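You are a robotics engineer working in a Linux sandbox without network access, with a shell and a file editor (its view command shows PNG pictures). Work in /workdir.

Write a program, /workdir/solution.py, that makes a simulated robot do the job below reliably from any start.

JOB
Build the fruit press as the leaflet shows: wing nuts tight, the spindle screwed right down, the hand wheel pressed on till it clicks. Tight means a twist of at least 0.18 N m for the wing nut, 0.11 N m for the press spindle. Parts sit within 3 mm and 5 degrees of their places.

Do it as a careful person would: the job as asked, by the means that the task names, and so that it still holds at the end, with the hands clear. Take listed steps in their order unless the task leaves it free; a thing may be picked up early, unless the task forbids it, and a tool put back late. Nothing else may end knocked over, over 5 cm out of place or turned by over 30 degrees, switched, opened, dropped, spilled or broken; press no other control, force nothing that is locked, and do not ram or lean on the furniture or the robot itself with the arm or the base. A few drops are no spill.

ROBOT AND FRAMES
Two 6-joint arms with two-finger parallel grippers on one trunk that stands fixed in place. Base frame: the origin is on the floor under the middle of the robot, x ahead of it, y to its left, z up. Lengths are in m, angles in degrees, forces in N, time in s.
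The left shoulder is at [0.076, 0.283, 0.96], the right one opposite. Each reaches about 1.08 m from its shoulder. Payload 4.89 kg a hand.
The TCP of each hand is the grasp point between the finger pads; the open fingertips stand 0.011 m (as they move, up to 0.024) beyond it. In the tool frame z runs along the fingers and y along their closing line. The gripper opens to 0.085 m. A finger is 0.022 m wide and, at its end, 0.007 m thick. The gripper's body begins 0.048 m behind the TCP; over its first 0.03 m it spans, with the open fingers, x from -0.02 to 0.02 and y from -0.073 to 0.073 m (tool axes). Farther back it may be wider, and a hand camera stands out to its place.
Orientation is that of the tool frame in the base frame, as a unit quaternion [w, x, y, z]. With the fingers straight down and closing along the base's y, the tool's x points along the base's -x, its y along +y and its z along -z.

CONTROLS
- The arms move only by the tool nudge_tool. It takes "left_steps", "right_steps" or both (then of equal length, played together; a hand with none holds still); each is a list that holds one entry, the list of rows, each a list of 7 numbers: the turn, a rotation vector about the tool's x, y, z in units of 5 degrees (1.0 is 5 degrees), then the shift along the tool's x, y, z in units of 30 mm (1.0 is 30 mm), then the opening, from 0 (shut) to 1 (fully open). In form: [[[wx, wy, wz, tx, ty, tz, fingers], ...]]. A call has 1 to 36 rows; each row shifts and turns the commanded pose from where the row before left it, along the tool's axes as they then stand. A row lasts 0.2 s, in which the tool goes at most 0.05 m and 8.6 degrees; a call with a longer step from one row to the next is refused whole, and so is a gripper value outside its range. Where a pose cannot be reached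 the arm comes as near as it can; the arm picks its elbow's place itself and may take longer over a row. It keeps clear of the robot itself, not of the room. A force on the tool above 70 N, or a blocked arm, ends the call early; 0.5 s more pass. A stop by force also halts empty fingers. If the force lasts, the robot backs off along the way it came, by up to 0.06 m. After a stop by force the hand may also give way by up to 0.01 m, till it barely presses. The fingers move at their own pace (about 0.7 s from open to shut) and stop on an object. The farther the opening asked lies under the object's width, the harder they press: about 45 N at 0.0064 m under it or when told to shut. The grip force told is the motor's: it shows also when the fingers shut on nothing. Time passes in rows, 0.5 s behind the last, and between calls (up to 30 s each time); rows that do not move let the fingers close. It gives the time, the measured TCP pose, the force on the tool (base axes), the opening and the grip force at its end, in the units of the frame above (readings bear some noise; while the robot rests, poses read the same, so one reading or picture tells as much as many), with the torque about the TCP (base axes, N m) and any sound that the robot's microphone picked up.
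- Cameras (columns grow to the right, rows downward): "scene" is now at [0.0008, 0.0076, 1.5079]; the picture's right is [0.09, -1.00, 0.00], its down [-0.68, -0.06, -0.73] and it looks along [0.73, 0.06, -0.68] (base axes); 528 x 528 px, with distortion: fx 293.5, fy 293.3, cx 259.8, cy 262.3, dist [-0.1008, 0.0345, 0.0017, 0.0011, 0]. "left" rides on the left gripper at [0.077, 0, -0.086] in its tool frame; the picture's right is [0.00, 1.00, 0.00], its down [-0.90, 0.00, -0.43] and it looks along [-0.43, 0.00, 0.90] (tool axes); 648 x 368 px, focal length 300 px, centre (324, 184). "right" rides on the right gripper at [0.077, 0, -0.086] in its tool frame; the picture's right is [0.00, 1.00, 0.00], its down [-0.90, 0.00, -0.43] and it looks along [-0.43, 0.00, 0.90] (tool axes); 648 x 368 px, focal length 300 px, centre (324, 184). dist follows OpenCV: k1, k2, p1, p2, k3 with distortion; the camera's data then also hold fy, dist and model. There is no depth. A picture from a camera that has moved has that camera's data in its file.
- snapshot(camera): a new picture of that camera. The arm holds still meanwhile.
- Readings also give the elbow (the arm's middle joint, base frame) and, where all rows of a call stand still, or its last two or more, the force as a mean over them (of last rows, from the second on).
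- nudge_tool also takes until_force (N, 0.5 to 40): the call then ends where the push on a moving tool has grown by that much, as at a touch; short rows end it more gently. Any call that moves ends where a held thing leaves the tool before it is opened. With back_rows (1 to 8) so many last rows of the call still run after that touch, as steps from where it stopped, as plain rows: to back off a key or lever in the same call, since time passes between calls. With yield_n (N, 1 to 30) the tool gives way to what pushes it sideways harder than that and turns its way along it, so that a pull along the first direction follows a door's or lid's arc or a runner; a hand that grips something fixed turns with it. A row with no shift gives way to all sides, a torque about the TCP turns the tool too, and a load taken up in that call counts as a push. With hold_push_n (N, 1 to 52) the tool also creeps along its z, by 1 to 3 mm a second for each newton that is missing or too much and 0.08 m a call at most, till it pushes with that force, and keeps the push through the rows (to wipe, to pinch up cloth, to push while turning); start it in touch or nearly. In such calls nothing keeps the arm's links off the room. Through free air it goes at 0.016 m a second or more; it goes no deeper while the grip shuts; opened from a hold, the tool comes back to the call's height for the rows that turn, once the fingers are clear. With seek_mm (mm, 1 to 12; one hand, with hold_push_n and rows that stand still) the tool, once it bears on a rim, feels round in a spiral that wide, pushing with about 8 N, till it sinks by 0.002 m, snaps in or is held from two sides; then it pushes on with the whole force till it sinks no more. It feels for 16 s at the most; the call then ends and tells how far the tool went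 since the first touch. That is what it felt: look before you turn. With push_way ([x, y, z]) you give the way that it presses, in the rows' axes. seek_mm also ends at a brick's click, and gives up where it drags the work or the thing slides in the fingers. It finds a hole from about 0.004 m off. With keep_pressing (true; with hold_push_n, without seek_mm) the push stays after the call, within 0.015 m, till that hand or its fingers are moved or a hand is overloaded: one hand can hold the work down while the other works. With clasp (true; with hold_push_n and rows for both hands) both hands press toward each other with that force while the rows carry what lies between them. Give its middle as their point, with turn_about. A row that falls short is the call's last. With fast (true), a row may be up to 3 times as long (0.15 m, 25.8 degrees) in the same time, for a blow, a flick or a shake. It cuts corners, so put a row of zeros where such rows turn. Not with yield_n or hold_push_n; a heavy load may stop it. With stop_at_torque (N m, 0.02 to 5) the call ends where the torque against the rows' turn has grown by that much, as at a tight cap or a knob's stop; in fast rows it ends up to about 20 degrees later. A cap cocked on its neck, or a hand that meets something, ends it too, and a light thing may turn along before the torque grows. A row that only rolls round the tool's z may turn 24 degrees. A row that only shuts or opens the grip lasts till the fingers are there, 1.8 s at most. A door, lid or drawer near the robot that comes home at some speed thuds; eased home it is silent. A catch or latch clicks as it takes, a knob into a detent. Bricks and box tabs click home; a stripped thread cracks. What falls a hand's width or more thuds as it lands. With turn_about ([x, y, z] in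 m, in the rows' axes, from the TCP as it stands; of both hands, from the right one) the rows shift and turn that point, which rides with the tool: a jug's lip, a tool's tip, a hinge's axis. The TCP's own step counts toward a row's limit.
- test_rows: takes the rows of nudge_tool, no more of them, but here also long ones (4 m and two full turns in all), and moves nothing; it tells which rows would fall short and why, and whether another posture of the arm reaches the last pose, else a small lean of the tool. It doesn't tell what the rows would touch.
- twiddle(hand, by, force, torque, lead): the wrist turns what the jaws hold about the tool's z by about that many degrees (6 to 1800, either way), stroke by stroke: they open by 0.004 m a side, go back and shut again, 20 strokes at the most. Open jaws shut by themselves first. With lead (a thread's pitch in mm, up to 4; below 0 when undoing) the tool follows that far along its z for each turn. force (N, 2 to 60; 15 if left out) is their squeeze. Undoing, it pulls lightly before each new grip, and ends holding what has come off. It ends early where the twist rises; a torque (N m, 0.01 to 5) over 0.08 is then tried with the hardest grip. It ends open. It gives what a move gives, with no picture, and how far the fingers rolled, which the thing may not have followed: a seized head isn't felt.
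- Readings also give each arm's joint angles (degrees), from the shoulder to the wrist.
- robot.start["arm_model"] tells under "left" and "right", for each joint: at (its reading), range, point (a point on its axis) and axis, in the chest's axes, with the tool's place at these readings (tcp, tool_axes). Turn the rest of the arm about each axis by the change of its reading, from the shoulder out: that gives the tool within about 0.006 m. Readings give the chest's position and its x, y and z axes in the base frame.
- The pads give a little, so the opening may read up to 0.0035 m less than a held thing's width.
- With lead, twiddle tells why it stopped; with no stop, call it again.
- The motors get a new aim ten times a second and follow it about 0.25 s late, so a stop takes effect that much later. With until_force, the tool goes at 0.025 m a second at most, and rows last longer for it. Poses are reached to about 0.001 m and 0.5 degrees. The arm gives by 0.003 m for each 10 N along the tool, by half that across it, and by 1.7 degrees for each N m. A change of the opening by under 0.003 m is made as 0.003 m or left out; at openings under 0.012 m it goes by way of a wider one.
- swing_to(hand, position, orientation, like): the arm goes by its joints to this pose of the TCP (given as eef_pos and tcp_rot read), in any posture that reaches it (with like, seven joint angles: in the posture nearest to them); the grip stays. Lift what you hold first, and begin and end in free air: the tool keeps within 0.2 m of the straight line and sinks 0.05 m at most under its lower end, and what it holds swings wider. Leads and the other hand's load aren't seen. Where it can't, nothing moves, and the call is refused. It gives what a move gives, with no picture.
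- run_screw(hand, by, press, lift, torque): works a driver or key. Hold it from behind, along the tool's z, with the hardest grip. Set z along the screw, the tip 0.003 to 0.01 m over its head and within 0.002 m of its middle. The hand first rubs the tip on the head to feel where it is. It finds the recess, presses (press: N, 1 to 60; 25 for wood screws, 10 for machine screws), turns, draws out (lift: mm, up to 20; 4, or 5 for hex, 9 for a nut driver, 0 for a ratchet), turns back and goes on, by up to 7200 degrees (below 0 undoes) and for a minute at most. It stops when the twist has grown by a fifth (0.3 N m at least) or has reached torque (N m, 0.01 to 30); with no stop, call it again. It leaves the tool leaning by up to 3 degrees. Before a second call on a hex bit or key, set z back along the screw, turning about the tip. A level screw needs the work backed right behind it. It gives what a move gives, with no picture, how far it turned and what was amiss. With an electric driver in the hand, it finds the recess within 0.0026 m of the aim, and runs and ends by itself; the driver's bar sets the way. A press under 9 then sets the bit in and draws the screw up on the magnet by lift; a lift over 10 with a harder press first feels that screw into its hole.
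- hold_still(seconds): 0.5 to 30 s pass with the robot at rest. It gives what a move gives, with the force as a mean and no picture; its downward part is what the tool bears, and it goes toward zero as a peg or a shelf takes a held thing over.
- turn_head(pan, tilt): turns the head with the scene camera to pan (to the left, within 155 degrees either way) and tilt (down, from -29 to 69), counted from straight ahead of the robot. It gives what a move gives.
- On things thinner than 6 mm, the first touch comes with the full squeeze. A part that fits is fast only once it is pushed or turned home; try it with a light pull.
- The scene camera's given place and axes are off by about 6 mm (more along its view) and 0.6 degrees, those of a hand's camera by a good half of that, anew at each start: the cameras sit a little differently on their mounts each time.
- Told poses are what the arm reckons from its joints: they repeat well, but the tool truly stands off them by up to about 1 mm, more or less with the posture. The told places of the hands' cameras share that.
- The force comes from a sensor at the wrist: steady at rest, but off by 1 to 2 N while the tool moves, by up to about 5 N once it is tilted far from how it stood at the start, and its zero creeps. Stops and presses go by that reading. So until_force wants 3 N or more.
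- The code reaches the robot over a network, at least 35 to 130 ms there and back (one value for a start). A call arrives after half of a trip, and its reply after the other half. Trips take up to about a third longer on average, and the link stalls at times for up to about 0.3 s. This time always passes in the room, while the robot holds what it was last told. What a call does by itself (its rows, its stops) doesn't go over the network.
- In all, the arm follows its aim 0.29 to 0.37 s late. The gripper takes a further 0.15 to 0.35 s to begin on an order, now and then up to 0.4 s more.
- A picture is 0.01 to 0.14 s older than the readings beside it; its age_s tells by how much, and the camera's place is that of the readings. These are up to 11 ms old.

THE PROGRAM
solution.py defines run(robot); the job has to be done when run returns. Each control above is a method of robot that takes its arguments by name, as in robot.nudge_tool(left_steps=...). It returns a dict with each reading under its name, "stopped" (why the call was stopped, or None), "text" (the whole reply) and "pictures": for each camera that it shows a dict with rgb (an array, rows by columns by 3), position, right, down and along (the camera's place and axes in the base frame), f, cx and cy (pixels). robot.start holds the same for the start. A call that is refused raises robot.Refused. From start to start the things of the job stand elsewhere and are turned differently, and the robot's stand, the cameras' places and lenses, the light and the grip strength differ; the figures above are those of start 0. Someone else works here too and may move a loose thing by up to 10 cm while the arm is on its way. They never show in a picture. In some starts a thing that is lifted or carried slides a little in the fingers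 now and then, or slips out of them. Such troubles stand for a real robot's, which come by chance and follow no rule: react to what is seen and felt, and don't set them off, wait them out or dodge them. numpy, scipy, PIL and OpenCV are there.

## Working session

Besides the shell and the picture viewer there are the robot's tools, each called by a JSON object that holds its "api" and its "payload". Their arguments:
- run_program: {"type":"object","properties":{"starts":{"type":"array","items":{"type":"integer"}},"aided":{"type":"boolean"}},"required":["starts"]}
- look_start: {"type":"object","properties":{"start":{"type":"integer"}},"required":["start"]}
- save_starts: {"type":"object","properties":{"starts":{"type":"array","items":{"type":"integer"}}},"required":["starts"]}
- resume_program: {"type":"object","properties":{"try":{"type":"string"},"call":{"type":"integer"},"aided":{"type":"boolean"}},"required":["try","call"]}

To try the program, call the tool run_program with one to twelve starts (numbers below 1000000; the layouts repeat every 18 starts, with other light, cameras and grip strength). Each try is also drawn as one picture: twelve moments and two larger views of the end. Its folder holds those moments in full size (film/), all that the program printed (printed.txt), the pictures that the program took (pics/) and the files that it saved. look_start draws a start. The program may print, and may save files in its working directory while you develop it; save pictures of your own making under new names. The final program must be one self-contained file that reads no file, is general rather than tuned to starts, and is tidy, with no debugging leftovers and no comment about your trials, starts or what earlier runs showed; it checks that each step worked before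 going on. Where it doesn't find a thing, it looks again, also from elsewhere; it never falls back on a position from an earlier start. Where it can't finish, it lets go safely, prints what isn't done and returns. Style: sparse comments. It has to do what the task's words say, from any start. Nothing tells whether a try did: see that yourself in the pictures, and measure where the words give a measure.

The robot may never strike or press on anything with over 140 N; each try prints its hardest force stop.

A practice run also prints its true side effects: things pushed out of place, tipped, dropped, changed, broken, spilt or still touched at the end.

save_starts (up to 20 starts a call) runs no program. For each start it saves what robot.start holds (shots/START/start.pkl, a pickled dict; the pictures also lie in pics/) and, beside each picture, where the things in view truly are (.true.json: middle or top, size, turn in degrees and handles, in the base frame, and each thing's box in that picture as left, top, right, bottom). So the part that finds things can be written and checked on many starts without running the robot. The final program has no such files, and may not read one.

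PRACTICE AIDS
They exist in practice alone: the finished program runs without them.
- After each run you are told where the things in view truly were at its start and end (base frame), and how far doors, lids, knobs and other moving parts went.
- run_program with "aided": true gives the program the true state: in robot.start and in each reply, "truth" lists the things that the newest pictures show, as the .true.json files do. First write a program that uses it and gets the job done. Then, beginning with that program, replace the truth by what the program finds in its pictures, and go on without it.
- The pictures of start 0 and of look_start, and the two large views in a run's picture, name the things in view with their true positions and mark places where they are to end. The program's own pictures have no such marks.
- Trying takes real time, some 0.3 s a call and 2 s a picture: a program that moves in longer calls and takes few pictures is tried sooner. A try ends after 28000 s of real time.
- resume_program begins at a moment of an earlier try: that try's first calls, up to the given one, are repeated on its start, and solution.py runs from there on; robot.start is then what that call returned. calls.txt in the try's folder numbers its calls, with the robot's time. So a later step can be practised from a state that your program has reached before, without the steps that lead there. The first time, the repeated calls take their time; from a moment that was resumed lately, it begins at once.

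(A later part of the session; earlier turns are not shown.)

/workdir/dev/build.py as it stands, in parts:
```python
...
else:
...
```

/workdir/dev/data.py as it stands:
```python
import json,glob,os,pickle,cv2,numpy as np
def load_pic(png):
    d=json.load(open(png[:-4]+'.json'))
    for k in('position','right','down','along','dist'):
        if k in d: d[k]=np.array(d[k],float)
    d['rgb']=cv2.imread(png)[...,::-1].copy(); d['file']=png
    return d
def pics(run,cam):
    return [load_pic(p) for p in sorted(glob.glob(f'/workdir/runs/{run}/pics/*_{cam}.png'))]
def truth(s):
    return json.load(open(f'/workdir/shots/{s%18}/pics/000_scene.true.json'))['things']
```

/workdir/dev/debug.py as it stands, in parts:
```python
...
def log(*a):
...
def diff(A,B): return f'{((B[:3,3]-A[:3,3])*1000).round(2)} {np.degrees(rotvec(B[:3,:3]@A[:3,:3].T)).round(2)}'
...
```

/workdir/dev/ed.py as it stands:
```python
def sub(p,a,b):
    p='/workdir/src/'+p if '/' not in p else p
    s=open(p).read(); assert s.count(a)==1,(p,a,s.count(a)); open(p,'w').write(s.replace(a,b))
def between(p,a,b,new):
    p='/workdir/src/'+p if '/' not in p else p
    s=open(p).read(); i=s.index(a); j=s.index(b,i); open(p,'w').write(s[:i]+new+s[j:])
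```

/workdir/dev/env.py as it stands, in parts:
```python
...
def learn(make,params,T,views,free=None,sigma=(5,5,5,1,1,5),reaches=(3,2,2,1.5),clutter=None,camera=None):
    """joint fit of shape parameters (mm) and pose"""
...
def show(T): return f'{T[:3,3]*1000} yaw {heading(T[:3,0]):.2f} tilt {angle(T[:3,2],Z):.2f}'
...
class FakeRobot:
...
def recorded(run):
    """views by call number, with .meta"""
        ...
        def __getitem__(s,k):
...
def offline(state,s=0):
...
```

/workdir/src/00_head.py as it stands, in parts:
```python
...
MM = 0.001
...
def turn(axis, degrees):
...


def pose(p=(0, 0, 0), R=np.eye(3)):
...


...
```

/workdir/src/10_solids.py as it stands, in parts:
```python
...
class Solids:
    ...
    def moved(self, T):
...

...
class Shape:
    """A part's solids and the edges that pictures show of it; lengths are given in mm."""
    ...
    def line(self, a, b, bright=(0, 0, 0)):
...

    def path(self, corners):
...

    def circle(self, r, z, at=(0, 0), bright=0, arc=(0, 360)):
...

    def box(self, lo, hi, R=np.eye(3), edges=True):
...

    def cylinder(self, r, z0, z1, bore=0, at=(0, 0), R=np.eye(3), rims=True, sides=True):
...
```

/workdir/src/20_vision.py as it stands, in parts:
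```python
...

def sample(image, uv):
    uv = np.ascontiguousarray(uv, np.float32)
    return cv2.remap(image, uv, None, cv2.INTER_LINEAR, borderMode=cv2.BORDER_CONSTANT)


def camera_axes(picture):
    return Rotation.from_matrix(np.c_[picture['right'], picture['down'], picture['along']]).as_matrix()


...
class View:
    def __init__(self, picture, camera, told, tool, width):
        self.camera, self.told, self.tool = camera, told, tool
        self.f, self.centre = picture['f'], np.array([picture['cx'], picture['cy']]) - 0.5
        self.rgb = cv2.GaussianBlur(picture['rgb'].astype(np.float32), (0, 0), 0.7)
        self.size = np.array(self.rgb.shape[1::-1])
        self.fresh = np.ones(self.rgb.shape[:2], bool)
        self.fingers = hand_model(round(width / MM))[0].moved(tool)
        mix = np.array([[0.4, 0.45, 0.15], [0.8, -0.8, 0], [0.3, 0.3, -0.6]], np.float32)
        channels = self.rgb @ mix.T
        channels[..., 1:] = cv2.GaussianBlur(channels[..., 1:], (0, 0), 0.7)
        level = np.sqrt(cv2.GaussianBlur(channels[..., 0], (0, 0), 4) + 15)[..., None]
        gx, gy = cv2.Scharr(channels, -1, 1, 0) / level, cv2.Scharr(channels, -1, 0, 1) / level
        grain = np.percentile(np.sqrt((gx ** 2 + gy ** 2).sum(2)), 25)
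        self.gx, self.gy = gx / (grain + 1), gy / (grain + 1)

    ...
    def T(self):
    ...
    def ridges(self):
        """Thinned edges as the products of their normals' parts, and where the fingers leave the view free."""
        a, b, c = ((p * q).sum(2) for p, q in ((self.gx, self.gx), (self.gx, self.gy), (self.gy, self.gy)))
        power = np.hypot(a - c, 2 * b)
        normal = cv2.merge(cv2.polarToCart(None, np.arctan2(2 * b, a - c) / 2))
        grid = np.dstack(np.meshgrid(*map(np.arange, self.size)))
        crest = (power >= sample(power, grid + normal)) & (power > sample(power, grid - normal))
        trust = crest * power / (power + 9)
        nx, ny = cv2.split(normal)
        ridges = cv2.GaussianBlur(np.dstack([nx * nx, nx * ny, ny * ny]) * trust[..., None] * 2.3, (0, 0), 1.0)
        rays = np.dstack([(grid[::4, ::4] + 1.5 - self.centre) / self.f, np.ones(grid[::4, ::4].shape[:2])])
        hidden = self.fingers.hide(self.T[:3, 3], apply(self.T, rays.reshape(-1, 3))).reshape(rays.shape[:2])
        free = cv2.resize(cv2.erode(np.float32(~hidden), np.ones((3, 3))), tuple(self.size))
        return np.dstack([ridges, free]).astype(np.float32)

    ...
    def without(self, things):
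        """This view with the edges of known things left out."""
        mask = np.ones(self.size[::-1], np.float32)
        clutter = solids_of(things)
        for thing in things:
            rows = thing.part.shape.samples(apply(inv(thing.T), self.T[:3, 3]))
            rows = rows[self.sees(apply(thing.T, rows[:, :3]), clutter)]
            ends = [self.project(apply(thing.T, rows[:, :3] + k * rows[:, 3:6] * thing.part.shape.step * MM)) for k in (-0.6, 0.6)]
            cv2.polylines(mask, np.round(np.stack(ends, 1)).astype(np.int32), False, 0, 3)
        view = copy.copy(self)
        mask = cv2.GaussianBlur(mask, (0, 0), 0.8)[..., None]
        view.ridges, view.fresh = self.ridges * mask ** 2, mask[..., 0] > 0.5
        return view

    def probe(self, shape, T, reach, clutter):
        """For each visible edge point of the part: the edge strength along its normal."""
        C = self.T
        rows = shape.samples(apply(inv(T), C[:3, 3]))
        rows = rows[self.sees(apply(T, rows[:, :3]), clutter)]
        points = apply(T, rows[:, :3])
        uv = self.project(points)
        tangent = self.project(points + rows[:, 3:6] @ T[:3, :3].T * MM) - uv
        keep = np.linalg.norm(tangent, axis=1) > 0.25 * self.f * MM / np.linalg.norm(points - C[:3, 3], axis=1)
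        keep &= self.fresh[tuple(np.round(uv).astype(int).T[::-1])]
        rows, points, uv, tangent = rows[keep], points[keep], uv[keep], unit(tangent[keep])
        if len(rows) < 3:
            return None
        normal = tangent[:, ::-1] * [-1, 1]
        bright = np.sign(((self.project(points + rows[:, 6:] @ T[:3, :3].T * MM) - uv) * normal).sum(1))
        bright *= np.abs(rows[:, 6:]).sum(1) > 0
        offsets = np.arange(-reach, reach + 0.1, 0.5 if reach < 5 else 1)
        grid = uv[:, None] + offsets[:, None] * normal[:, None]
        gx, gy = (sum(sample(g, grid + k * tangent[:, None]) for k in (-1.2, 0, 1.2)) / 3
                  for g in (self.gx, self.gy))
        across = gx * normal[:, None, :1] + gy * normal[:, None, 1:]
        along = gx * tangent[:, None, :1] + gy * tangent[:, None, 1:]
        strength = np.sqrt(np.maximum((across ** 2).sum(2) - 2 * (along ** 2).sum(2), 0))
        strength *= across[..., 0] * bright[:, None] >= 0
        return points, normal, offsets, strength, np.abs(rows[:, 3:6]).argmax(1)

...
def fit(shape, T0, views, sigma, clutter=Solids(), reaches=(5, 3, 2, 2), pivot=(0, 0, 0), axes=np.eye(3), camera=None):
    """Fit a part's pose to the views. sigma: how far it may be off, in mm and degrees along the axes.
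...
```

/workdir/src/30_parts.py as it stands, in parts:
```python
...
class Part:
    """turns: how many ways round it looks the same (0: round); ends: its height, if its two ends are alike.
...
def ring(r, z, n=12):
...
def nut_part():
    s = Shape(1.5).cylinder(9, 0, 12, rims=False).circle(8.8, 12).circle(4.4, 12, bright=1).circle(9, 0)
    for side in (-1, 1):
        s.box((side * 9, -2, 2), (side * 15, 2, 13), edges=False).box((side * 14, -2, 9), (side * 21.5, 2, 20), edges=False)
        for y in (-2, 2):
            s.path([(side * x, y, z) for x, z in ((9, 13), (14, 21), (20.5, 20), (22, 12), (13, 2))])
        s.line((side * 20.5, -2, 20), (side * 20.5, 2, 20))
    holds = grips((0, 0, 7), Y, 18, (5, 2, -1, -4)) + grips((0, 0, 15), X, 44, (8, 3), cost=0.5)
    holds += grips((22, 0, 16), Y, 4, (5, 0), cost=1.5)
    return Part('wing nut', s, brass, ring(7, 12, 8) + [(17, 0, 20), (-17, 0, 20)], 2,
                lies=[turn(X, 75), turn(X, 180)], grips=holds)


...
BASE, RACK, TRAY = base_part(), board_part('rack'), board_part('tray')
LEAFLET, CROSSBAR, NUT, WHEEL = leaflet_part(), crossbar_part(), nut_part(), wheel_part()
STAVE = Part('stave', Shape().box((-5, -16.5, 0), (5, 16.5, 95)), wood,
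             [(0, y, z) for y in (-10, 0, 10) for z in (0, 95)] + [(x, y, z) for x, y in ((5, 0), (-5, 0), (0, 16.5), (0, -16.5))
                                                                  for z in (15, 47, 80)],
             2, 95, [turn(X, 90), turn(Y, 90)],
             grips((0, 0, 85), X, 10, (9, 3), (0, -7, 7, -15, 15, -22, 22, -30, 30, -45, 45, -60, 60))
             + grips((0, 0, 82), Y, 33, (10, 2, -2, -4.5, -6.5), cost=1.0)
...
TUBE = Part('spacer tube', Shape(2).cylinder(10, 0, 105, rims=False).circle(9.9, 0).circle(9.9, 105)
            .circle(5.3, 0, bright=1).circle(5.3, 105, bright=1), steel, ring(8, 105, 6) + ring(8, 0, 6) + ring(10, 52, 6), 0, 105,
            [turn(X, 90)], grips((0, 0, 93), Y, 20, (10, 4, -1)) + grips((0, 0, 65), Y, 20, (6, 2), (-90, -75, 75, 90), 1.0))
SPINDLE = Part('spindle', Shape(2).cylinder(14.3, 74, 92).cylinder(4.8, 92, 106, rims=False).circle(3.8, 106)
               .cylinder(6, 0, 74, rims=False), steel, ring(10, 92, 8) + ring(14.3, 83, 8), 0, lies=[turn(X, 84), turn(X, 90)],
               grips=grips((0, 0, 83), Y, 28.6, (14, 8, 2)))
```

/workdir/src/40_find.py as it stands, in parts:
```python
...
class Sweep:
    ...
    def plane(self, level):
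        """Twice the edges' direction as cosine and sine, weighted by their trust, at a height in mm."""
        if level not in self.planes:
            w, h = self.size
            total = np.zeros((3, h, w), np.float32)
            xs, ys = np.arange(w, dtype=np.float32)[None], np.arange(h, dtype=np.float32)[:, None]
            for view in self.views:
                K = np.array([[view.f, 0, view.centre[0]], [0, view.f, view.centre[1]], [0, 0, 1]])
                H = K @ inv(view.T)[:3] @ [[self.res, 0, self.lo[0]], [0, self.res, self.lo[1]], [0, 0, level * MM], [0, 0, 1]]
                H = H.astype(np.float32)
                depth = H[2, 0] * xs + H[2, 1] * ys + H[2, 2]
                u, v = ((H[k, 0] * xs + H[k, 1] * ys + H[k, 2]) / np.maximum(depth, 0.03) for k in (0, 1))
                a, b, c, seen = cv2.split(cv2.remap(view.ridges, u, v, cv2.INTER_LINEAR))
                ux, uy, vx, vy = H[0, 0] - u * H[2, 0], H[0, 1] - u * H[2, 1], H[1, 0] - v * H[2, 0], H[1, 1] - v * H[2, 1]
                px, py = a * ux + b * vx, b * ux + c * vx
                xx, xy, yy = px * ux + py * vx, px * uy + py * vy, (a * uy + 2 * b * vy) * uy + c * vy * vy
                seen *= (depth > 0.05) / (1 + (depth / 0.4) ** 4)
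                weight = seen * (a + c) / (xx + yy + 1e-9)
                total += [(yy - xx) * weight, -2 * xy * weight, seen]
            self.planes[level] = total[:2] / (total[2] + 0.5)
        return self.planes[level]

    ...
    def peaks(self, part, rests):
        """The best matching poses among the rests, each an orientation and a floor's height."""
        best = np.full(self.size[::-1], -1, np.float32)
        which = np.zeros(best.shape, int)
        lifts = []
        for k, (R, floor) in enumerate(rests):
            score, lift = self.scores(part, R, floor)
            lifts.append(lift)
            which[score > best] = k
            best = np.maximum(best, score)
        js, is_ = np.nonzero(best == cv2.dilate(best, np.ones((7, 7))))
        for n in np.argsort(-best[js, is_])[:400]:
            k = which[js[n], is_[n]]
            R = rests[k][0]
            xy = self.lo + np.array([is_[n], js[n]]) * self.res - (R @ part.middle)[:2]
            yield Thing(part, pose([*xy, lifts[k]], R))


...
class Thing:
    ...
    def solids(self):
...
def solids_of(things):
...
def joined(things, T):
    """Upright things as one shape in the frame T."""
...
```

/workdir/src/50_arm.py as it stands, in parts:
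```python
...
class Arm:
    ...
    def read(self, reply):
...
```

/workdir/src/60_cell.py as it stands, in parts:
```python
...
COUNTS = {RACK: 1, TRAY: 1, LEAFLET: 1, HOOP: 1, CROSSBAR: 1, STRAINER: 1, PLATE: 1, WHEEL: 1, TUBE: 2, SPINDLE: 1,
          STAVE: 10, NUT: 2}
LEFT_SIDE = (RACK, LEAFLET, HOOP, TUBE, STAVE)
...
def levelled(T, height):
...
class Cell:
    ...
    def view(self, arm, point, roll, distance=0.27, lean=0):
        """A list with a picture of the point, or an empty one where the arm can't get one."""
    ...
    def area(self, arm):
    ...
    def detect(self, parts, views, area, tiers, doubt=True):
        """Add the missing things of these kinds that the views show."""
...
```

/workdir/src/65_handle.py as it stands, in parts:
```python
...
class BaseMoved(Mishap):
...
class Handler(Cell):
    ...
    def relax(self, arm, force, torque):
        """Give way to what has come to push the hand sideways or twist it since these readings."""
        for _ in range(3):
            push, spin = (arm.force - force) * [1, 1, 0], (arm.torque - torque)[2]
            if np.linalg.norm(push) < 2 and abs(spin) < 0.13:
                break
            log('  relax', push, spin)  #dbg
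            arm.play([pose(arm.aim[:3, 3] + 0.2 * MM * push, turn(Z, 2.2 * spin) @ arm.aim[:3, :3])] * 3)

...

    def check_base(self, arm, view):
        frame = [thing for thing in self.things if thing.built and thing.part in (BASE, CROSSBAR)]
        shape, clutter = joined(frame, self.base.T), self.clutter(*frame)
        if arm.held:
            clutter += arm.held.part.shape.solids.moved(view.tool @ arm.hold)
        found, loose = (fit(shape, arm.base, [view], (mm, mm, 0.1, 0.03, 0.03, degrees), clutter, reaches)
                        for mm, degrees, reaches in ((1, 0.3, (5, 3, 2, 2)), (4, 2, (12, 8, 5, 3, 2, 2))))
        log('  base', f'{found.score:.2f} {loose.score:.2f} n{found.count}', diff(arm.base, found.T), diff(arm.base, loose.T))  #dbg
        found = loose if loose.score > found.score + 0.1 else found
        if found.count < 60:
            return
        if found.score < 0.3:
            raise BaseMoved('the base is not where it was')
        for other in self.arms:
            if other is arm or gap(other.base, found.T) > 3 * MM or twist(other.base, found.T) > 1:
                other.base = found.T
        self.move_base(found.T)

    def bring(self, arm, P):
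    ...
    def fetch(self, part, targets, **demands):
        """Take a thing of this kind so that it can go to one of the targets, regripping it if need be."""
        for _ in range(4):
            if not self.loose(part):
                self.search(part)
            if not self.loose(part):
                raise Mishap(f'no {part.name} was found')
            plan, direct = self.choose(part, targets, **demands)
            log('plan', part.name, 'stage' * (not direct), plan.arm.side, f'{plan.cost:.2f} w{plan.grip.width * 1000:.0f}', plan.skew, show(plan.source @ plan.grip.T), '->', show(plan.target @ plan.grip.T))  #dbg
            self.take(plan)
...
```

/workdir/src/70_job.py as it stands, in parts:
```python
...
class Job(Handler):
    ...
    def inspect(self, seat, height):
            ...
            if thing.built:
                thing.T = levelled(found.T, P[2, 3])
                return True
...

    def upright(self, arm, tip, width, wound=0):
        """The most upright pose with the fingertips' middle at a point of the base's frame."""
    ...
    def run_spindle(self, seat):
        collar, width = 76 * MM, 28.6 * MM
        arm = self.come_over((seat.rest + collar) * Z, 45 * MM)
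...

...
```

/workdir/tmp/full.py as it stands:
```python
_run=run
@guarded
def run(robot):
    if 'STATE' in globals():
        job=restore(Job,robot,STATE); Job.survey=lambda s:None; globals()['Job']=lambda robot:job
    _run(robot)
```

```bash
cd /workdir; cat runs/020_start12/log.txt | grep -v "trim\|no truth$\|resync\|stroke.*False\|bring\|sight.* 0 \[\|base 0.[5-9]\|lifted\|shut" | cut -c1-210 | tail -72
```

```text
0 #444 checkpoint survey --------------------
0 #444 plan crossbar  right 0.85 w32 0 [867.8 -207.8 786.3] y90.6 t20.2 -> [784.5 124.3 921.7] y92.8 t20.1
1070 #447   refit crossbar 0.74 0.76 | 0.85 0.85 [-0.37 -0.02 -0.03] [ 0.   -0.    0.12] [-0.37 -0.88 -0.25] [0.48 0.03 0.13]
1075 #449   refit crossbar 0.72 0.73 | 0.83 0.82 [-0.06  0.09 -0.03] [-0.03  0.    0.03] [-0.06 -0.98 -0.27] [0.29 0.04 0.04]
1092 #455   hold 0.56 0.56 | 0.70 0.70 n136 [-0.07 -0.13  0.  ] [ 0.01 -0.12 -0.13] [-1.25 -0.16  0.08] [-0.    0.22 -0.1 ]
1092 #455    true-est [-0.  -1.   0.5] tilt 0 vs 0.3
1092 #455   base 0.44 0.46 n26 [-0.41 -0.29  0.  ] [ 0.   -0.    0.04] [-0.58 -0.51  0.  ] [-0.    0.    0.31]
1095 #457   hold 0.55 0.55 | 0.70 0.70 n136 [-0.04  0.   -0.01] [-0.01 -0.06 -0.  ] [-0.08 -0.    0.04] [-0.   -0.05 -0.  ]
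1095 #457    true-est [ 0.6 -1.  -0.1] tilt 0 vs 0.4
1095 #457   base 0.37 0.48 n25 [-0.47 -0.2   0.  ] [ 0.   -0.    0.05] [-1.5 -0.4  0. ] [0.  0.  0.4]
1106 #460   sink 33 8 True [ 0.6  0.5 -2.9] [-0.16  0.08  0.07] z 156.8
1110 #463   base 0.32 0.32 n38 [0.36 0.19 0.  ] [-0.    0.    0.04] [ 0.76  1.42 -0.  ] [-0.    0.   -0.91]
1110 #463   locate crossbar 0.67 0.70 | 0.78 0.83 n170 [ 0.   -0.25  0.51] [ 0.08 -0.05  0.01] [0.13 1.1  1.01] [-0.05 -0.65  0.02] true-est [ 0.5 -0.5 -0. ] tilt 0 vs 0.0
1110 #463 checkpoint 16 --------------------
1110 #463 plan wing nut  right 0.32 w18 0 [814.5 -102.8 779.6] y-89.6 t0.7 -> [789.5 21.3 951.7] y-162.2 t0.1
1119 #466   refit wing nut 0.59 0.59 | 0.76 0.77 [-0.08 -0.16 -0.01] [0.   0.   0.02] [-0.12 -0.42 -0.01] [0.09 0.08 0.16]
1123 #468   refit wing nut 0.55 0.55 | 0.74 0.74 [ 0.02 -0.16 -0.03] [0.   0.   0.11] [-0.02 -0.73 -0.05] [0.23 0.01 0.39]
1139 #474   hold 0.46 0.50 | 0.62 0.66 n147 [-0.09  0.09 -0.08] [ 0.02 -0.13 -0.46] [-1.16  0.01  1.63] [ 0.04 -1.38 -0.66]
1144 #478   hold 0.47 0.51 | 0.64 0.67 n150 [ 0.12 -0.05  0.08] [ 0.01 -0.29 -0.29] [-0.78 -0.09  1.53] [ 0.02 -0.93 -0.33]
1148 #480   sink 7 3 True [ 2.2  0.6 -0.2] [-0.06  0.3   0.02] z 182.6
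1151 #481   started [ 1.1 -2.1  2.2] [-0.03  0.21  0.04] 0.18242268829904756
1306 #560   stroke -102 69 0.39 True [ 2.1 -0.1 -0.7]
1310 #563 checkpoint 17 --------------------
1310 #563 plan wing nut stage right 2.03 w44 0 [781.1 -60.0 773.8] y-90.9 t3.0 -> [738.5 -96.1 784.1] y-150.0 t0.0
1318 #565   refit wing nut 0.23 0.32 | 0.34 0.42 [ 0.19 -0.33 -0.02] [0.   0.   0.01] [ 2.77 -0.2   0.01] [ 0.05  0.04 -5.28]
1318 #565   scattered 0.42 0.58 [1.58 1.86 0.03] [0.04 0.07 1.86]
1322 #567   refit wing nut 0.46 0.45 | 0.62 0.62 [ 0.28 -0.15 -0.02] [ 0.    0.   -0.03] [ 0.4  -0.05 -0.07] [ 0.19 -0.08 -0.13]
1339 #573   hold 0.37 0.49 | 0.58 0.69 n161 [-0.92 -0.39 -0.34] [ 0.03 -0.32 -0.  ] [-2.94 -0.39  1.53] [ 0.02 -5.3   0.12]
1346 #576   sink 5 3 True [2.5 0.5 0.3] [-0.01  0.35  0.01] z 8.3
1350 #578 plan wing nut  left 0.58 w18 0 [738.5 -96.1 779.4] y120.0 t0.0 -> [778.7 236.7 952.0] y-177.5 t0.1
1366 #582   refit wing nut 0.57 0.61 | 0.72 0.71 [-0.66  0.16 -0.03] [ 0.   -0.01 -0.03] [-0.67  0.37 -0.04] [-0.05 -0.06 -2.14]
1370 #584   refit wing nut 0.57 0.61 | 0.71 0.74 [-0.22 -0.05 -0.  ] [ 0.   -0.02 -0.23] [-0.11 -0.01  0.01] [-0.05 -0.12 -1.43]
1389 #590   hold 0.52 0.54 | 0.70 0.72 n143 [-0.54 -0.05 -0.25] [ 0.02 -0.13 -0.05] [-2.13  0.05  1.44] [ 0.02 -3.3   0.32]
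1391 #592   hold 0.54 0.57 | 0.72 0.74 n144 [-0.1  -0.02  0.07] [ 0.01 -0.11  0.27] [-1.68  0.06  2.54] [-0.02 -0.41  0.27]
1397 #596   sink 8 3 True [-0.9 -0.7 -0.3] [ 0.09 -0.03  0.04] z 186.8
1402 #597   push 8 {'seek_mm': 4} [ 0.7 -1.4  1.2] ['the left tool went since the first touch: [-0.0011, 0.0001, -0.0039]', 'stopped in row 14 (left hand): it sank and bears again, or is held from two sides; th
1406 #598   started [-0.8 -1.1  2.6] [ 0.15 -0.09  0.07] 0.18183327824980153
1426 #609   sight [779.4 237.5 921.6] y-84.9 t0.0 0.53 11 [-1.4  -0.22  1.7 ] [0. 0. 0.]
1557 #677   stroke -99 57 0.39 True [-0.2 -4.1 -0.5]
1561 #680 checkpoint 18 --------------------
1561 #680 plan spindle  left 0.54 w29 0 [791.6 -180.1 842.9] y-75.3 t18.8 -> [786.6 131.6 997.2] y-133.0 t20.0
1569 #682   refit spindle 0.72 0.73 | 0.82 0.82 [ 0.39 -0.21 -0.  ] [0.01 0.02 0.  ] [ 0.45 -0.2  -0.  ] [0.04 0.04 0.08]
1573 #684   refit spindle 0.60 0.61 | 0.75 0.76 [ 0.15 -0.16 -0.03] [0.01 0.01 0.  ] [ 0.07 -0.08 -0.25] [0.11 0.06 0.1 ]
1590 #690   hold 0.31 0.53 | 0.54 0.67 n106 [ 0.51 -0.01  0.39] [0.02 0.31 0.02] [4.56 0.03 3.41] [-0.01  3.74 -0.01]
1592 #692   hold 0.51 0.51 | 0.65 0.67 n118 [ 0.03 -0.2   0.04] [0.07 0.01 0.06] [-0.73 -0.1   0.32] [ 0.03 -0.27  0.02]
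1598 #695   sink 23 4 True [-1.1 -2.1 -1.1] [ 0.25  0.14 -0.03] z 178.9
1602 #696   sink 14 7 True [-3.4 -0.9 -2.4] [ 0.09  0.14 -0.03] z 164.1
1629 #709   sight [784.2 129.7 904.1] y0.0 t0.0 0.65 4 [ 0.05 -0.03 -0.88] [0. 0. 0.]
1699 #711   twiddle ['fingers rolled: 1050.0', 'strokes: 7'] [-0.5 -0.7 -0.4]
1699 #712   sight [784.5 129.3 895.1] y0.0 t0.0 0.44 2 [ 0.32  0.09 -8.92] [0. 0. 0.]
1753 #714   twiddle ['fingers rolled: 378.0', 'strokes: 6', 'stopped: the twist at the wrist rose to the torque asked for'] [-0.1 -0.6 -1. ]
1755 #716 checkpoint 19 --------------------
1755 #716 plan hand wheel  right 0.82 w26 0 [798.3 -278.4 785.9] y179.7 t19.7 -> [783.7 123.6 1019.5] y77.3 t20.0
1768 #719   refit hand wheel 0.73 0.74 | 0.81 0.81 [-0.19  0.37  0.04] [0.05 0.01 0.  ] [-0.19  0.44  0.16] [0.52 0.02 0.17]
1772 #721   refit hand wheel 0.71 0.73 | 0.80 0.80 [-0.06  0.05  0.05] [0.08 0.01 0.  ] [-0.06  0.14  0.14] [ 0.68 -0.01  0.24]
1790 #727   hold 0.45 0.47 | 0.62 0.62 n137 [ 0.81  0.16 -0.05] [-0.13  0.48 -0.13] [ 1.17  0.1  -0.5 ] [-0.1   0.53 -0.09]
1793 #729   hold 0.48 0.48 | 0.63 0.63 n137 [ 0.09  0.09 -0.16] [-0.13  0.01 -0.13] [ 0.2   0.11 -0.27] [-0.12  0.12 -0.13]
1796 #731   sink 14 4 True [ 1.2  1.1 -1.5] [-0.04  0.32  0.09] z 254.2
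1799 #732   push 8 {'seek_mm': 4} [0.7 0.8 0. ] ['the right tool went since the first touch: [-0.0004, -0.0004, -0.0091]', 'stopped in row 11 (right hand): it sank and bears again, or is held from two sides; th
1824 #741   sink 6 4 True [ 0.  -0.7  0.6] [0.07 0.07 0.03] z 203.9
1828 #742   push 30 {} [-2.3  0.  30.4] []
1831 #743   HEARD ['heard: snap']
1831 #743   push 52 {} [-6.   0.7 51.7] ['heard: snap']
1836 #746 checkpoint 20 --------------------
1843 #748 cpu 11.735062446
```

```bash
cd /workdir; python tmp/q.py 020_start12 4 62 4 690o:-20 690:-20 712o:-20 712:-20 474o:-5 474:-5 590o:-5 590:-5
```

```text
(no output)
```

View /workdir/tmp/a.png

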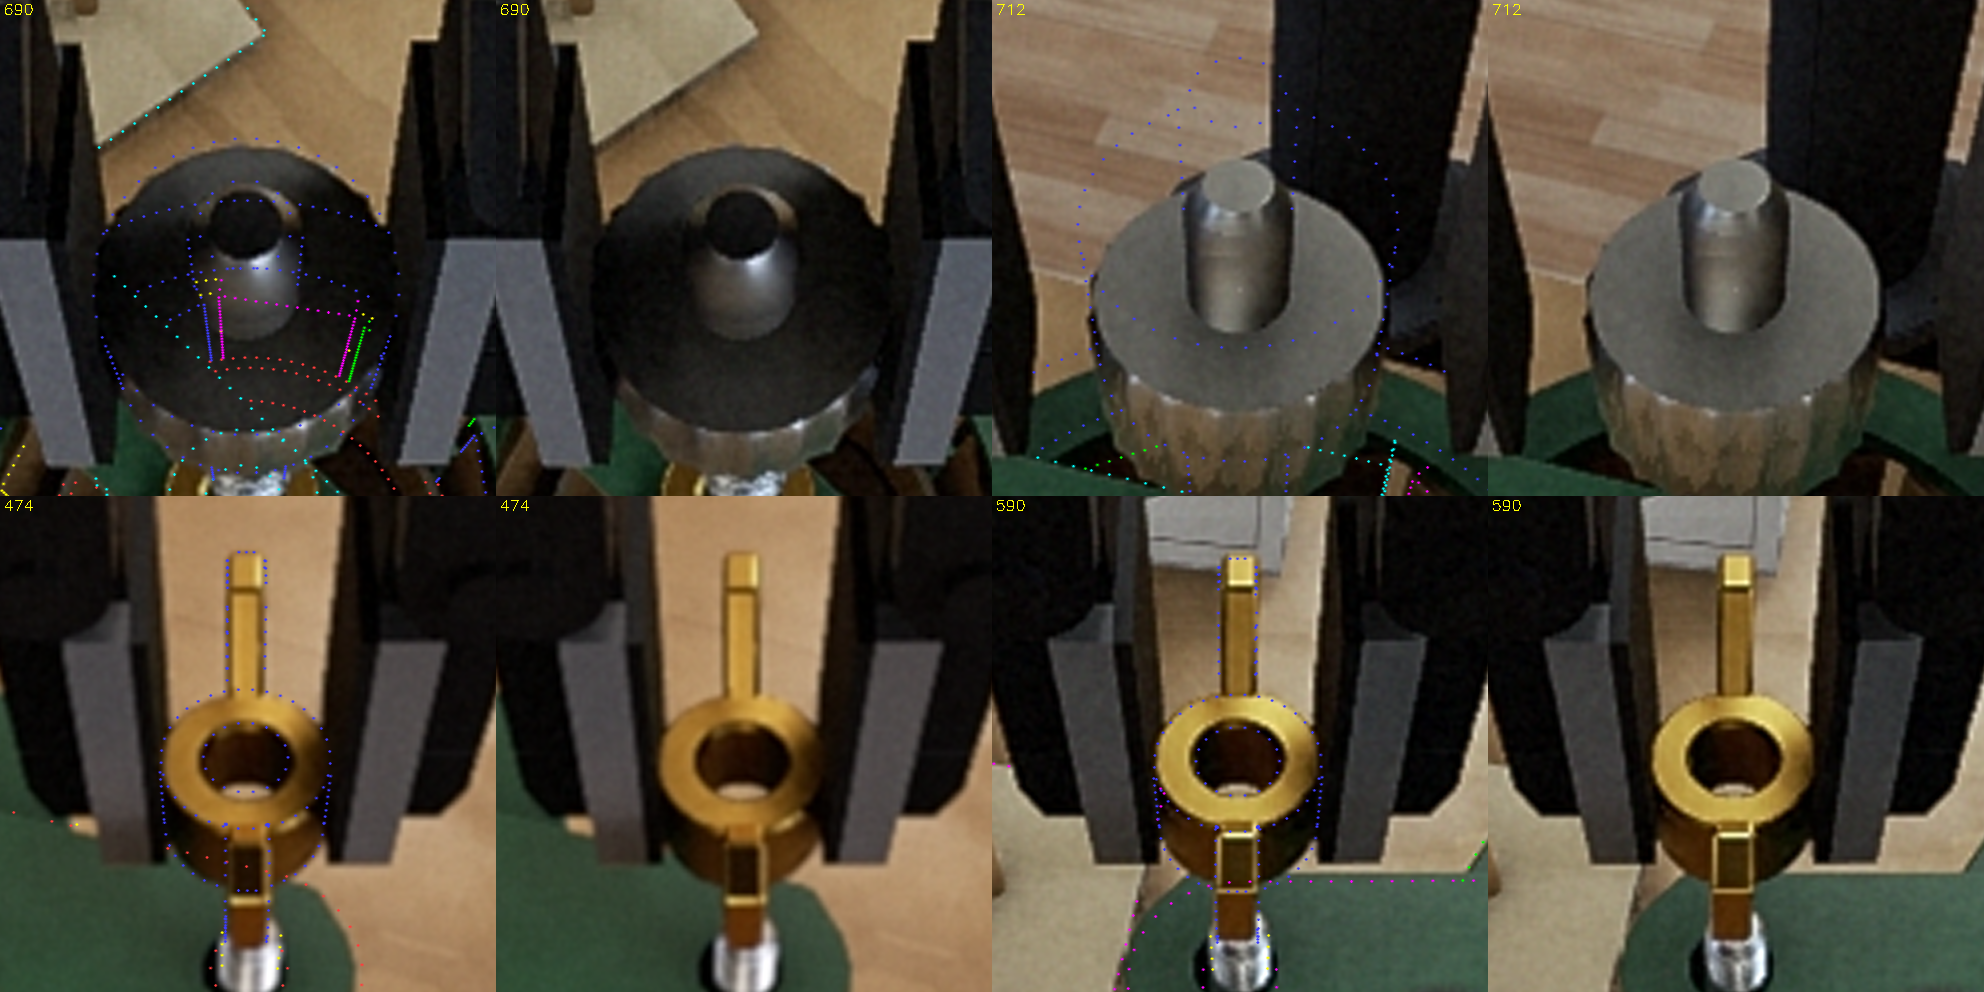

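```bash
cd /workdir; grep -n "locate" runs/020_start12/log.txt | cut -c1-190; cat > tmp/n2.py <<'E'
exec(open('/workdir/dev/env.py').read())
R=recorded('020_start12')
def spin(rc,rt,z0,rp,rtop,zp):
    return Shape(2).cylinder(rc,z0,92,rims=False).circle(rt,92).circle(rt,z0).cylinder(rp,92,zp-2.5,rims=False).circle(rp,92).circle(rtop,zp).cylinder(6,0,74,rims=False)
P0=dict(rc=14.3,rt=13.9,z0=74,rp=4.8,rtop=3.3,zp=106)
for calls in ([k for k in R if 697<=k<=709],[682,684],[712],[715]):
    V=[R[k] for k in calls]; v=R[calls[-1]]; th=[t for t in v.things if t.part is SPINDLE][0]; T=th.T
    if calls==[712]: T=pose([.7845,.1293,.8951])
    if calls==[715]: T=pose([.7843,.1295,.889])
    cl=solids_of(t for t in v.things if t is not th)
    p,f=learn(spin,P0,T,V,sigma=(1,1,1.0 if len(calls)>2 else .3,.3,.3,1),clutter=cl); print(calls,p,show(f.T),round(f.score,2))
def nut(r,rt,rb,h,t,xo,zo,xi,zi):
    s = Shape(1.5).cylinder(r, 0, h, rims=False).circle(rt, h).circle(rb, h, bright=1).circle(r, 0)
    for side in (-1, 1):
        s.box((side * 9, -2, 2), (side * 15, 2, 13), edges=False).box((side * 14, -2, 9), (side * 21.5, 2, 20), edges=False)
        for y in (-t, t):
            s.path([(side * x, y, z) for x, z in ((9, 13), (xi, zi), (xo, zo), (22, 12), (13, 2))])
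        s.line((side * xo, -2, zo), (side * xo, 2, zo))
    return s
N0=dict(r=9,rt=8.8,rb=4.4,h=12,t=2,xo=20.5,zo=20,xi=14,zi=21)
for calls in ([562],[679],[k for k in R if 599<k<=608]):
    calls=[max(x for x in R if x<=k) for k in calls]; V=[R[k] for k in calls]; v=V[-1]
    th=min((t for t in v.things if t.part is NUT),key=lambda t:np.linalg.norm(t.middle-v.tool[:3,3])); T=th.T.copy()
    if len(calls)==1: T[2,3]=.915
    p,f=learn(nut,N0,T,V,free=['r','rt','rb','h','t'],sigma=(1,1,.3 if len(calls)==1 else 1,.3,.3,8),clutter=solids_of(t for t in v.things if t is not th)); print(calls,p,show(f.T),round(f.score,2))
E
python tmp/n2.py
```

```text
21:1110 #463   locate crossbar 0.67 0.70 | 0.78 0.83 n170 [ 0.   -0.25  0.51] [ 0.08 -0.05  0.01] [0.13 1.1  1.01] [-0.05 -0.65  0.02] true-est [ 0.5 -0.5 -0. ] tilt 0 vs 0.0
42:1155 #484   locate wing nut 0.61 0.62 | 0.76 0.77 n156 [-0.65  0.14 -0.35] [-0.26 -0.02  0.76] [-0.29 -0.4  -1.26] [-1.46 -0.14  0.98] no truth
117:1410 #601   locate wing nut 0.64 0.65 | 0.82 0.83 n156 [-1.72 -0.45 -0.54] [ 0.05 -0.07 -1.26] [-1.43 -0.78 -1.56] [ 0.39 -0.21 -1.26] no truth
181:1606 #699   locate spindle 0.55 0.64 | 0.70 0.79 n74 [-0.51  0.26  0.21] [0.01 0.12 0.  ] [-3.05  2.41  3.34] [1.53 1.29 0.  ] no truth
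183:1623 #707   locate spindle 0.49 0.50 | 0.67 0.68 n432 [-1.07  0.7   0.47] [ 0.12  0.2  -0.  ] [-1.7   1.32  0.64] [ 0.49  0.59 -0.  ] no truth
213:1803 #735   locate hand wheel 0.62 0.63 | 0.75 0.75 n146 [-0.58  0.33  0.84] [ 0.06 -0.4  -0.  ] [-0.56  0.34  1.05] [ 0.03 -0.6  -0.  ] no truth
226:1836 #746   locate hand wheel 0.72 0.74 | 0.84 0.84 n157 [-1.52  0.43  1.29] [0.08 0.52 0.  ] [-1.76  0.47  1.69] [0.16 0.74 0.  ] no truth
[699, 701, 703, 705, 707, 709] {'rc': 14.86, 'rt': 14.5, 'z0': 74.0, 'rp': 5.0, 'rtop': 2.9, 'zp': 105.46} [784.0553 130.9821 905.1473] yaw -132.74 tilt 0.61 0.59
[682, 684] {'rc': 14.3, 'rt': 14.11, 'z0': 74.0, 'rp': 5.11, 'rtop': 2.85, 'zp': 107.37} [ 792.8955 -181.925   750.4623] yaw -75.11 tilt 1.17 0.68
[712] {'rc': 14.69, 'rt': 13.97, 'z0': 74.0, 'rp': 4.93, 'rtop': 3.0, 'zp': 105.52} [784.9684 128.5759 895.0753] yaw 0.01 tilt 0.83 0.7
[715] {'rc': 15.0, 'rt': 14.05, 'z0': 74.0, 'rp': 5.09, 'rtop': 2.96, 'zp': 105.87} [785.0669 129.3307 889.0858] yaw 0.00 tilt 0.85 0.69
[562] {'r': 8.71, 'rt': 8.86, 'rb': 4.91, 'h': 12.02, 't': 1.82, 'xo': 20.5, 'zo': 20.0, 'xi': 14.0, 'zi': 21.0} [787.8343  21.0507 914.9438] yaw 176.79 tilt 0.23 0.62
[679] {'r': 8.4, 'rt': 9.0, 'rb': 5.12, 'h': 11.99, 't': 1.79, 'xo': 20.5, 'zo': 20.0, 'xi': 14.0, 'zi': 21.0} [778.8267 236.9336 915.0491] yaw 160.18 tilt 0.10 0.62
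[601, 603] {'r': 8.71, 'rt': 8.93, 'rb': 4.35, 'h': 10.91, 't': 1.85, 'xo': 20.5, 'zo': 20.0, 'xi': 14.0, 'zi': 21.0} [779.1405 236.4625 921.6904] yaw -58.88 tilt 0.37 0.73
```

```bash
cd /workdir; python - <<'E'
exec(open('/workdir/dev/ed.py').read())
between('30_parts.py',"SPINDLE = Part(",", steel, ring(10, 92, 8)","""SPINDLE = Part('spindle', Shape(2).cylinder(14.8, 74, 92, rims=False).circle(14, 74).circle(14, 92).circle(5, 92).circle(3, 106)
               .cylinder(5, 92, 105, rims=False).cylinder(6, 0, 74, rims=False)""")
sub('30_parts.py',""".cylinder(6, 0, 74, rims=False), steel, ring(10, 92, 8) + ring(14.3, 83, 8), 0, lies=[turn(X, 84), turn(X, 90)],
               grips=grips((0, 0, 83), Y, 28.6, (14, 8, 2)))""",""".cylinder(6, 0, 74, rims=False), steel, ring(10, 92, 8) + ring(14.8, 83, 8), 0,
               lies=[turn(X, 84), turn(X, 90)], grips=grips((0, 0, 83), Y, 29.5, (14, 8, 2)))""")
sub('30_parts.py',"cylinder(9, 0, 12, rims=False).circle(8.8, 12).circle(4.4, 12, bright=1).circle(9, 0)","cylinder(8.85, 0, 12, rims=False).circle(8.85, 12).circle(4.6, 11.6, bright=1).circle(8.7, 0)")
sub('30_parts.py',"        for y in (-2, 2):","        for y in (-1.8, 1.8):")
sub('70_job.py',"76 * MM, 28.6 * MM","76 * MM, 29.5 * MM")
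sub('70_job.py',"""        for _ in range(3):
            goal = self.upright(arm, (height""","""        for _ in range(4):
            goal = self.upright(arm, (height""")
sub('70_job.py',"thing.T = levelled(found.T, P[2, 3])","thing.T = P")
between('65_handle.py',"    def check_base(self","        for other in self.arms:","""    def check_base(self, arm, view):
        \"\"\"Follow the base; where little of it shows, the parts on its rods stand in for it.\"\"\"
        for parts in ((BASE,), (BASE, TUBE, CROSSBAR)):
            frame = [thing for thing in self.things if thing.built and thing.part in parts]
            shape, clutter = joined(frame, self.base.T), self.clutter(*frame)
            if arm.held:
                clutter += arm.held.part.shape.solids.moved(view.tool @ arm.hold)
            found, loose = (fit(shape, arm.base, [view], (mm, mm, 0.1, 0.03, 0.03, degrees), clutter, reaches)
                            for mm, degrees, reaches in ((1, 0.3, (5, 3, 2, 2)), (4, 2, (12, 8, 5, 3, 2, 2))))
            log('  base', f'{found.score:.2f} {loose.score:.2f} n{found.count}', diff(arm.base, found.T), diff(arm.base, loose.T))  #dbg
            if found.count >= 60:
                break
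        else:
            return
        found = loose if loose.score > found.score + 0.1 else found
        if found.score < 0.3:
            raise BaseMoved('the base is not where it was')
""")
E
python dev/build.py tmp/full.py
```

```text
1882 lines
```

{"api": "run_program", "payload": {"starts": [0,1,2,3,4,5,6,7,8,9,10,11], "aided": true}}

```text
start 0: the simulator could not run this start; take another

start 1: the simulator could not run this start; take another

start 2: the simulator could not run this start; take another

start 3: the simulator could not run this start; take another

start 4: the simulator could not run this start; take another

start 5: the simulator could not run this start; take another

start 6: the simulator could not run this start; take another

start 7: the simulator could not run this start; take another

start 8: the simulator could not run this start; take another

start 9: the simulator could not run this start; take another

start 10: the simulator could not run this start; take another

start 11: the simulator could not run this start; take another
```

```bash
cd /workdir; ls runs | tail -14; ls runs/021_start0 2>/dev/null; tail -n 3 runs/02[1-9]_start*/log.txt 2>/dev/null | cut -c1-150 | head -40; free -g; df -h /workdir | tail -1; du -sh runs
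```

```text
019_start12
020_start12
021_start0
021_start1
021_start10
021_start11
021_start2
021_start3
021_start4
021_start5
021_start6
021_start7
021_start8
021_start9
log.txt
pics
printed.txt
solution.py
views.pkl
==> runs/021_start0/log.txt <==
100 #42   found 0 spindle [857.5 -201.9 750.0] y0.0 t1.2 0.48
100 #42   found 0 wing nut [829.5 -122.5 749.8] y91.1 t1.4 0.55
100 #42   found 0 wing nut [987.8 -149.3 739.8] y76.1 t1.5 0.53

==> runs/021_start1/log.txt <==
139 #70   found 0 spindle [817.4 -86.9 750.8] y-0.0 t0.3 0.47
139 #70   found 0 wing nut [810.4 -27.2 749.2] y109.7 t0.6 0.49
139 #70   found 0 wing nut [757.2 63.9 740.3] y174.5 t0.2 0.43

==> runs/021_start10/log.txt <==
97 #42   found 0 strainer [723.4 -40.5 750.3] y-0.0 t0.3 0.48
97 #42   found 0 hand wheel [864.4 -198.0 750.9] y0.0 t0.7 0.48
97 #42   found 0 plate [702.8 -176.0 750.3] y0.0 t0.6 0.44

==> runs/021_start11/log.txt <==
101 #42   found 0 spindle [813.5 -170.0 750.2] y0.0 t0.8 0.57
101 #42   found 0 wing nut [778.6 -93.4 749.8] y98.3 t0.3 0.61
101 #42   found 1 wing nut [811.0 -48.9 745.7] y92.2 t36.6 0.51

==> runs/021_start2/log.txt <==
98 #42   found 0 spindle [863.8 -156.5 750.3] y0.0 t0.4 0.62
98 #42   found 0 wing nut [848.6 -74.1 750.5] y85.2 t0.9 0.59
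98 #42   found 0 wing nut [893.8 -77.9 750.3] y85.1 t0.5 0.59

==> runs/021_start3/log.txt <==
102 #42   found 0 spindle [816.2 -170.6 750.0] y0.0 t1.6 0.56
102 #42   found 0 wing nut [834.8 -87.1 750.7] y93.6 t0.4 0.56
102 #42   found 0 wing nut [750.0 -121.2 750.5] y46.3 t0.3 0.50

==> runs/021_start4/log.txt <==
89 #46    resync left [-24.96 -73.68 -14.21] [-6.17  1.18 -7.38]  [-0.6  0.1  0.8]
92 #48    trim left [0.26 0.69 0.99] [ 0.07 -0.36  0.33]
95 #51 base [761.5 201.6 740.6] y-3.3 t0.1 0.8402864642651554

==> runs/021_start5/log.txt <==
98 #42   found 0 wing nut [963.9 -72.7 740.1] y145.8 t1.0 0.51
98 #42   found 0 wing nut [867.5 -131.0 750.9] y175.7 t1.6 0.51
118 #43    trim right [1.1 0.  2.8] [-0.25 -0.06  0.2 ]

               total        used        free      shared  buff/cache   available
Mem:               3           0           3           0           0           3
Swap:              0           0           0
/dev/vda        252G  2.3G   79G   3% /
746M	runs
```

```bash
cd /workdir; cat > tmp/mem.py <<'E'
exec(open('/workdir/dev/env.py').read())
import resource
def rss(t): print(t,resource.getrusage(0).ru_maxrss//1024,'MB',round(time.process_time(),1),'s')
rss('start')
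R=recorded('012_start12'); ks=[k for k in R if dict.__getitem__(R,k)['side']=='right' and k<=56][:17]
V=[R[k] for k in ks]; rss(f'{len(V)} views')
c=offline('/workdir/runs/012_start12/state_survey.pkl'); c.things=[c.base]; c.confirm=lambda t:t
parts=[p for p in COUNTS if p not in LEFT_SIDE]
c.detect(parts,V,c.area(c.right),[0],False); rss('detect')
c.detect(parts+[STAVE],V,c.area(c.right),[0,1]); rss('detect2')
for t in c.things: print(t.part.name,show(t.T),round(t.score,3))
E
python tmp/mem.py
```

```text
start 82 MB 0.6 s
17 views 255 MB 1.1 s
detect 420 MB 12.4 s
detect2 482 MB 22.4 s
base [783.7854 129.2455 740.0521] yaw 2.75 tilt 0.02 0.766
tray [ 757.8888 -203.2338  739.6313] yaw 0.39 tilt 0.33 0.345
crossbar [ 867.9297 -202.6918  761.6681] yaw 0.49 tilt 0.43 0.519
plate [ 645.1696 -318.9862  749.6915] yaw 0.01 tilt 1.26 0.486
hand wheel [ 792.9343 -278.9258  750.8222] yaw 0.01 tilt 0.88 0.464
strainer [ 681.8576 -133.1124  749.5979] yaw -0.00 tilt 0.39 0.449
spindle [ 791.359  -183.9688  750.1098] yaw -0.00 tilt 0.31 0.399
wing nut [783.3131 -58.4042 738.5765] yaw 2.12 tilt 1.55 0.438
wing nut [ 815.1142 -101.8784  749.8562] yaw 88.80 tilt 0.59 0.394
stave [953.7773 197.6344 741.3091] yaw 7.88 tilt 0.52 0.548
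stave [626.366  176.1883 739.5493] yaw 20.81 tilt 0.30 0.453
```

```bash
cd /workdir; python - <<'E'
exec(open('/workdir/dev/ed.py').read())
p='20_vision.py'
sub(p,'''def camera_axes(picture):''','''def packed(image):
    return np.clip(np.round(image * FINE), -32767, 32767).astype(np.int16)


def camera_axes(picture):''')
sub(p,'''def sample(image, uv):
    uv = np.ascontiguousarray(uv, np.float32)
    return cv2.remap(image, uv, None, cv2.INTER_LINEAR, borderMode=cv2.BORDER_CONSTANT)
''','''FINE = np.float32(128)


def sample(image, uv):
    values = cv2.remap(image, np.ascontiguousarray(uv, np.float32), None, cv2.INTER_LINEAR)
    return values / FINE if image.dtype == np.int16 else values
''')
sub(p,'''        self.rgb = cv2.GaussianBlur(picture['rgb'].astype(np.float32), (0, 0), 0.7)
        self.size = np.array(self.rgb.shape[1::-1])
        self.fresh = np.ones(self.rgb.shape[:2], bool)
''','''        rgb = cv2.GaussianBlur(picture['rgb'].astype(np.float32), (0, 0), 0.7)
        self.rgb, self.size = np.round(rgb).astype(np.uint8), np.array(rgb.shape[1::-1])
        self.fresh = np.full(rgb.shape[:2], 255, np.uint8)
''')
sub(p,"channels = self.rgb @ mix.T","channels = rgb @ mix.T")
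sub(p,"self.gx, self.gy = gx / (grain + 1), gy / (grain + 1)","self.gx, self.gy = packed(gx / (grain + 1)), packed(gy / (grain + 1))")
sub(p,'''        a, b, c = ((p * q).sum(2) for p, q in ((self.gx, self.gx), (self.gx, self.gy), (self.gy, self.gy)))
''','''        gx, gy = self.gx / FINE, self.gy / FINE
        a, b, c = ((p * q).sum(2) for p, q in ((gx, gx), (gx, gy), (gy, gy)))
''')
sub(p,"        return np.dstack([ridges, free]).astype(np.float32)","        return packed(np.dstack([ridges, free]))")
sub(p,"mask = np.ones(self.size[::-1], np.float32)","mask = np.full(self.size[::-1], 255, np.uint8)")
sub(p,'''        mask = cv2.GaussianBlur(mask, (0, 0), 0.8)[..., None]
        view.ridges, view.fresh = self.ridges * mask ** 2, mask[..., 0] > 0.5
''','''        view.fresh = cv2.GaussianBlur(mask, (0, 0), 0.8)
''')
sub(p,"keep &= self.fresh[tuple(np.round(uv).astype(int).T[::-1])]","keep &= self.fresh[tuple(np.round(uv).astype(int).T[::-1])] > 127")
p='40_find.py'
sub(p,'''                a, b, c, seen = cv2.split(cv2.remap(view.ridges, u, v, cv2.INTER_LINEAR))
''','''                a, b, c, seen = (layer / FINE for layer in cv2.split(cv2.remap(view.ridges, u, v, cv2.INTER_LINEAR)))
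                fresh = (cv2.remap(view.fresh, u, v, cv2.INTER_LINEAR) / np.float32(255)) ** 2
''')
sub(p,'''                seen *= (depth > 0.05) / (1 + (depth / 0.4) ** 4)
                weight = seen * (a + c) / (xx + yy + 1e-9)
''','''                seen *= fresh * (depth > 0.05) / (1 + np.square(np.square(depth / 0.4)))
                weight = seen * fresh * (a + c) / (xx + yy + 1e-6)
''')
sub(p,'''        best = np.full(self.size[::-1], -1, np.float32)
        which = np.zeros(best.shape, int)
        lifts = []
''','''        best = np.full(self.size[::-1], -1, np.float32)
        which = np.zeros(best.shape, np.int16)
        self.planes, lifts = {}, []
''')
E
python tmp/mem.py
```

```text
start 83 MB 0.6 s
17 views 187 MB 1.0 s
detect 274 MB 13.7 s
detect2 274 MB 24.1 s
base [783.7854 129.2455 740.0521] yaw 2.75 tilt 0.02 0.766
tray [ 757.889  -203.2348  739.6319] yaw 0.39 tilt 0.34 0.345
crossbar [ 867.9298 -202.6921  761.6679] yaw 0.49 tilt 0.43 0.519
plate [ 645.169  -318.9864  749.6919] yaw 0.01 tilt 1.26 0.486
hand wheel [ 792.9347 -278.9263  750.8197] yaw 0.01 tilt 0.89 0.465
strainer [ 681.8553 -133.112   749.5979] yaw -0.00 tilt 0.40 0.449
spindle [ 791.3595 -183.9688  750.1105] yaw -0.00 tilt 0.31 0.399
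wing nut [783.3072 -58.4032 738.5839] yaw 2.13 tilt 1.54 0.438
wing nut [ 815.1146 -101.8797  749.8566] yaw 88.80 tilt 0.59 0.394
stave [953.7771 197.6348 741.3075] yaw 7.87 tilt 0.51 0.548
stave [626.3637 176.189  739.5471] yaw 20.81 tilt 0.30 0.453
```

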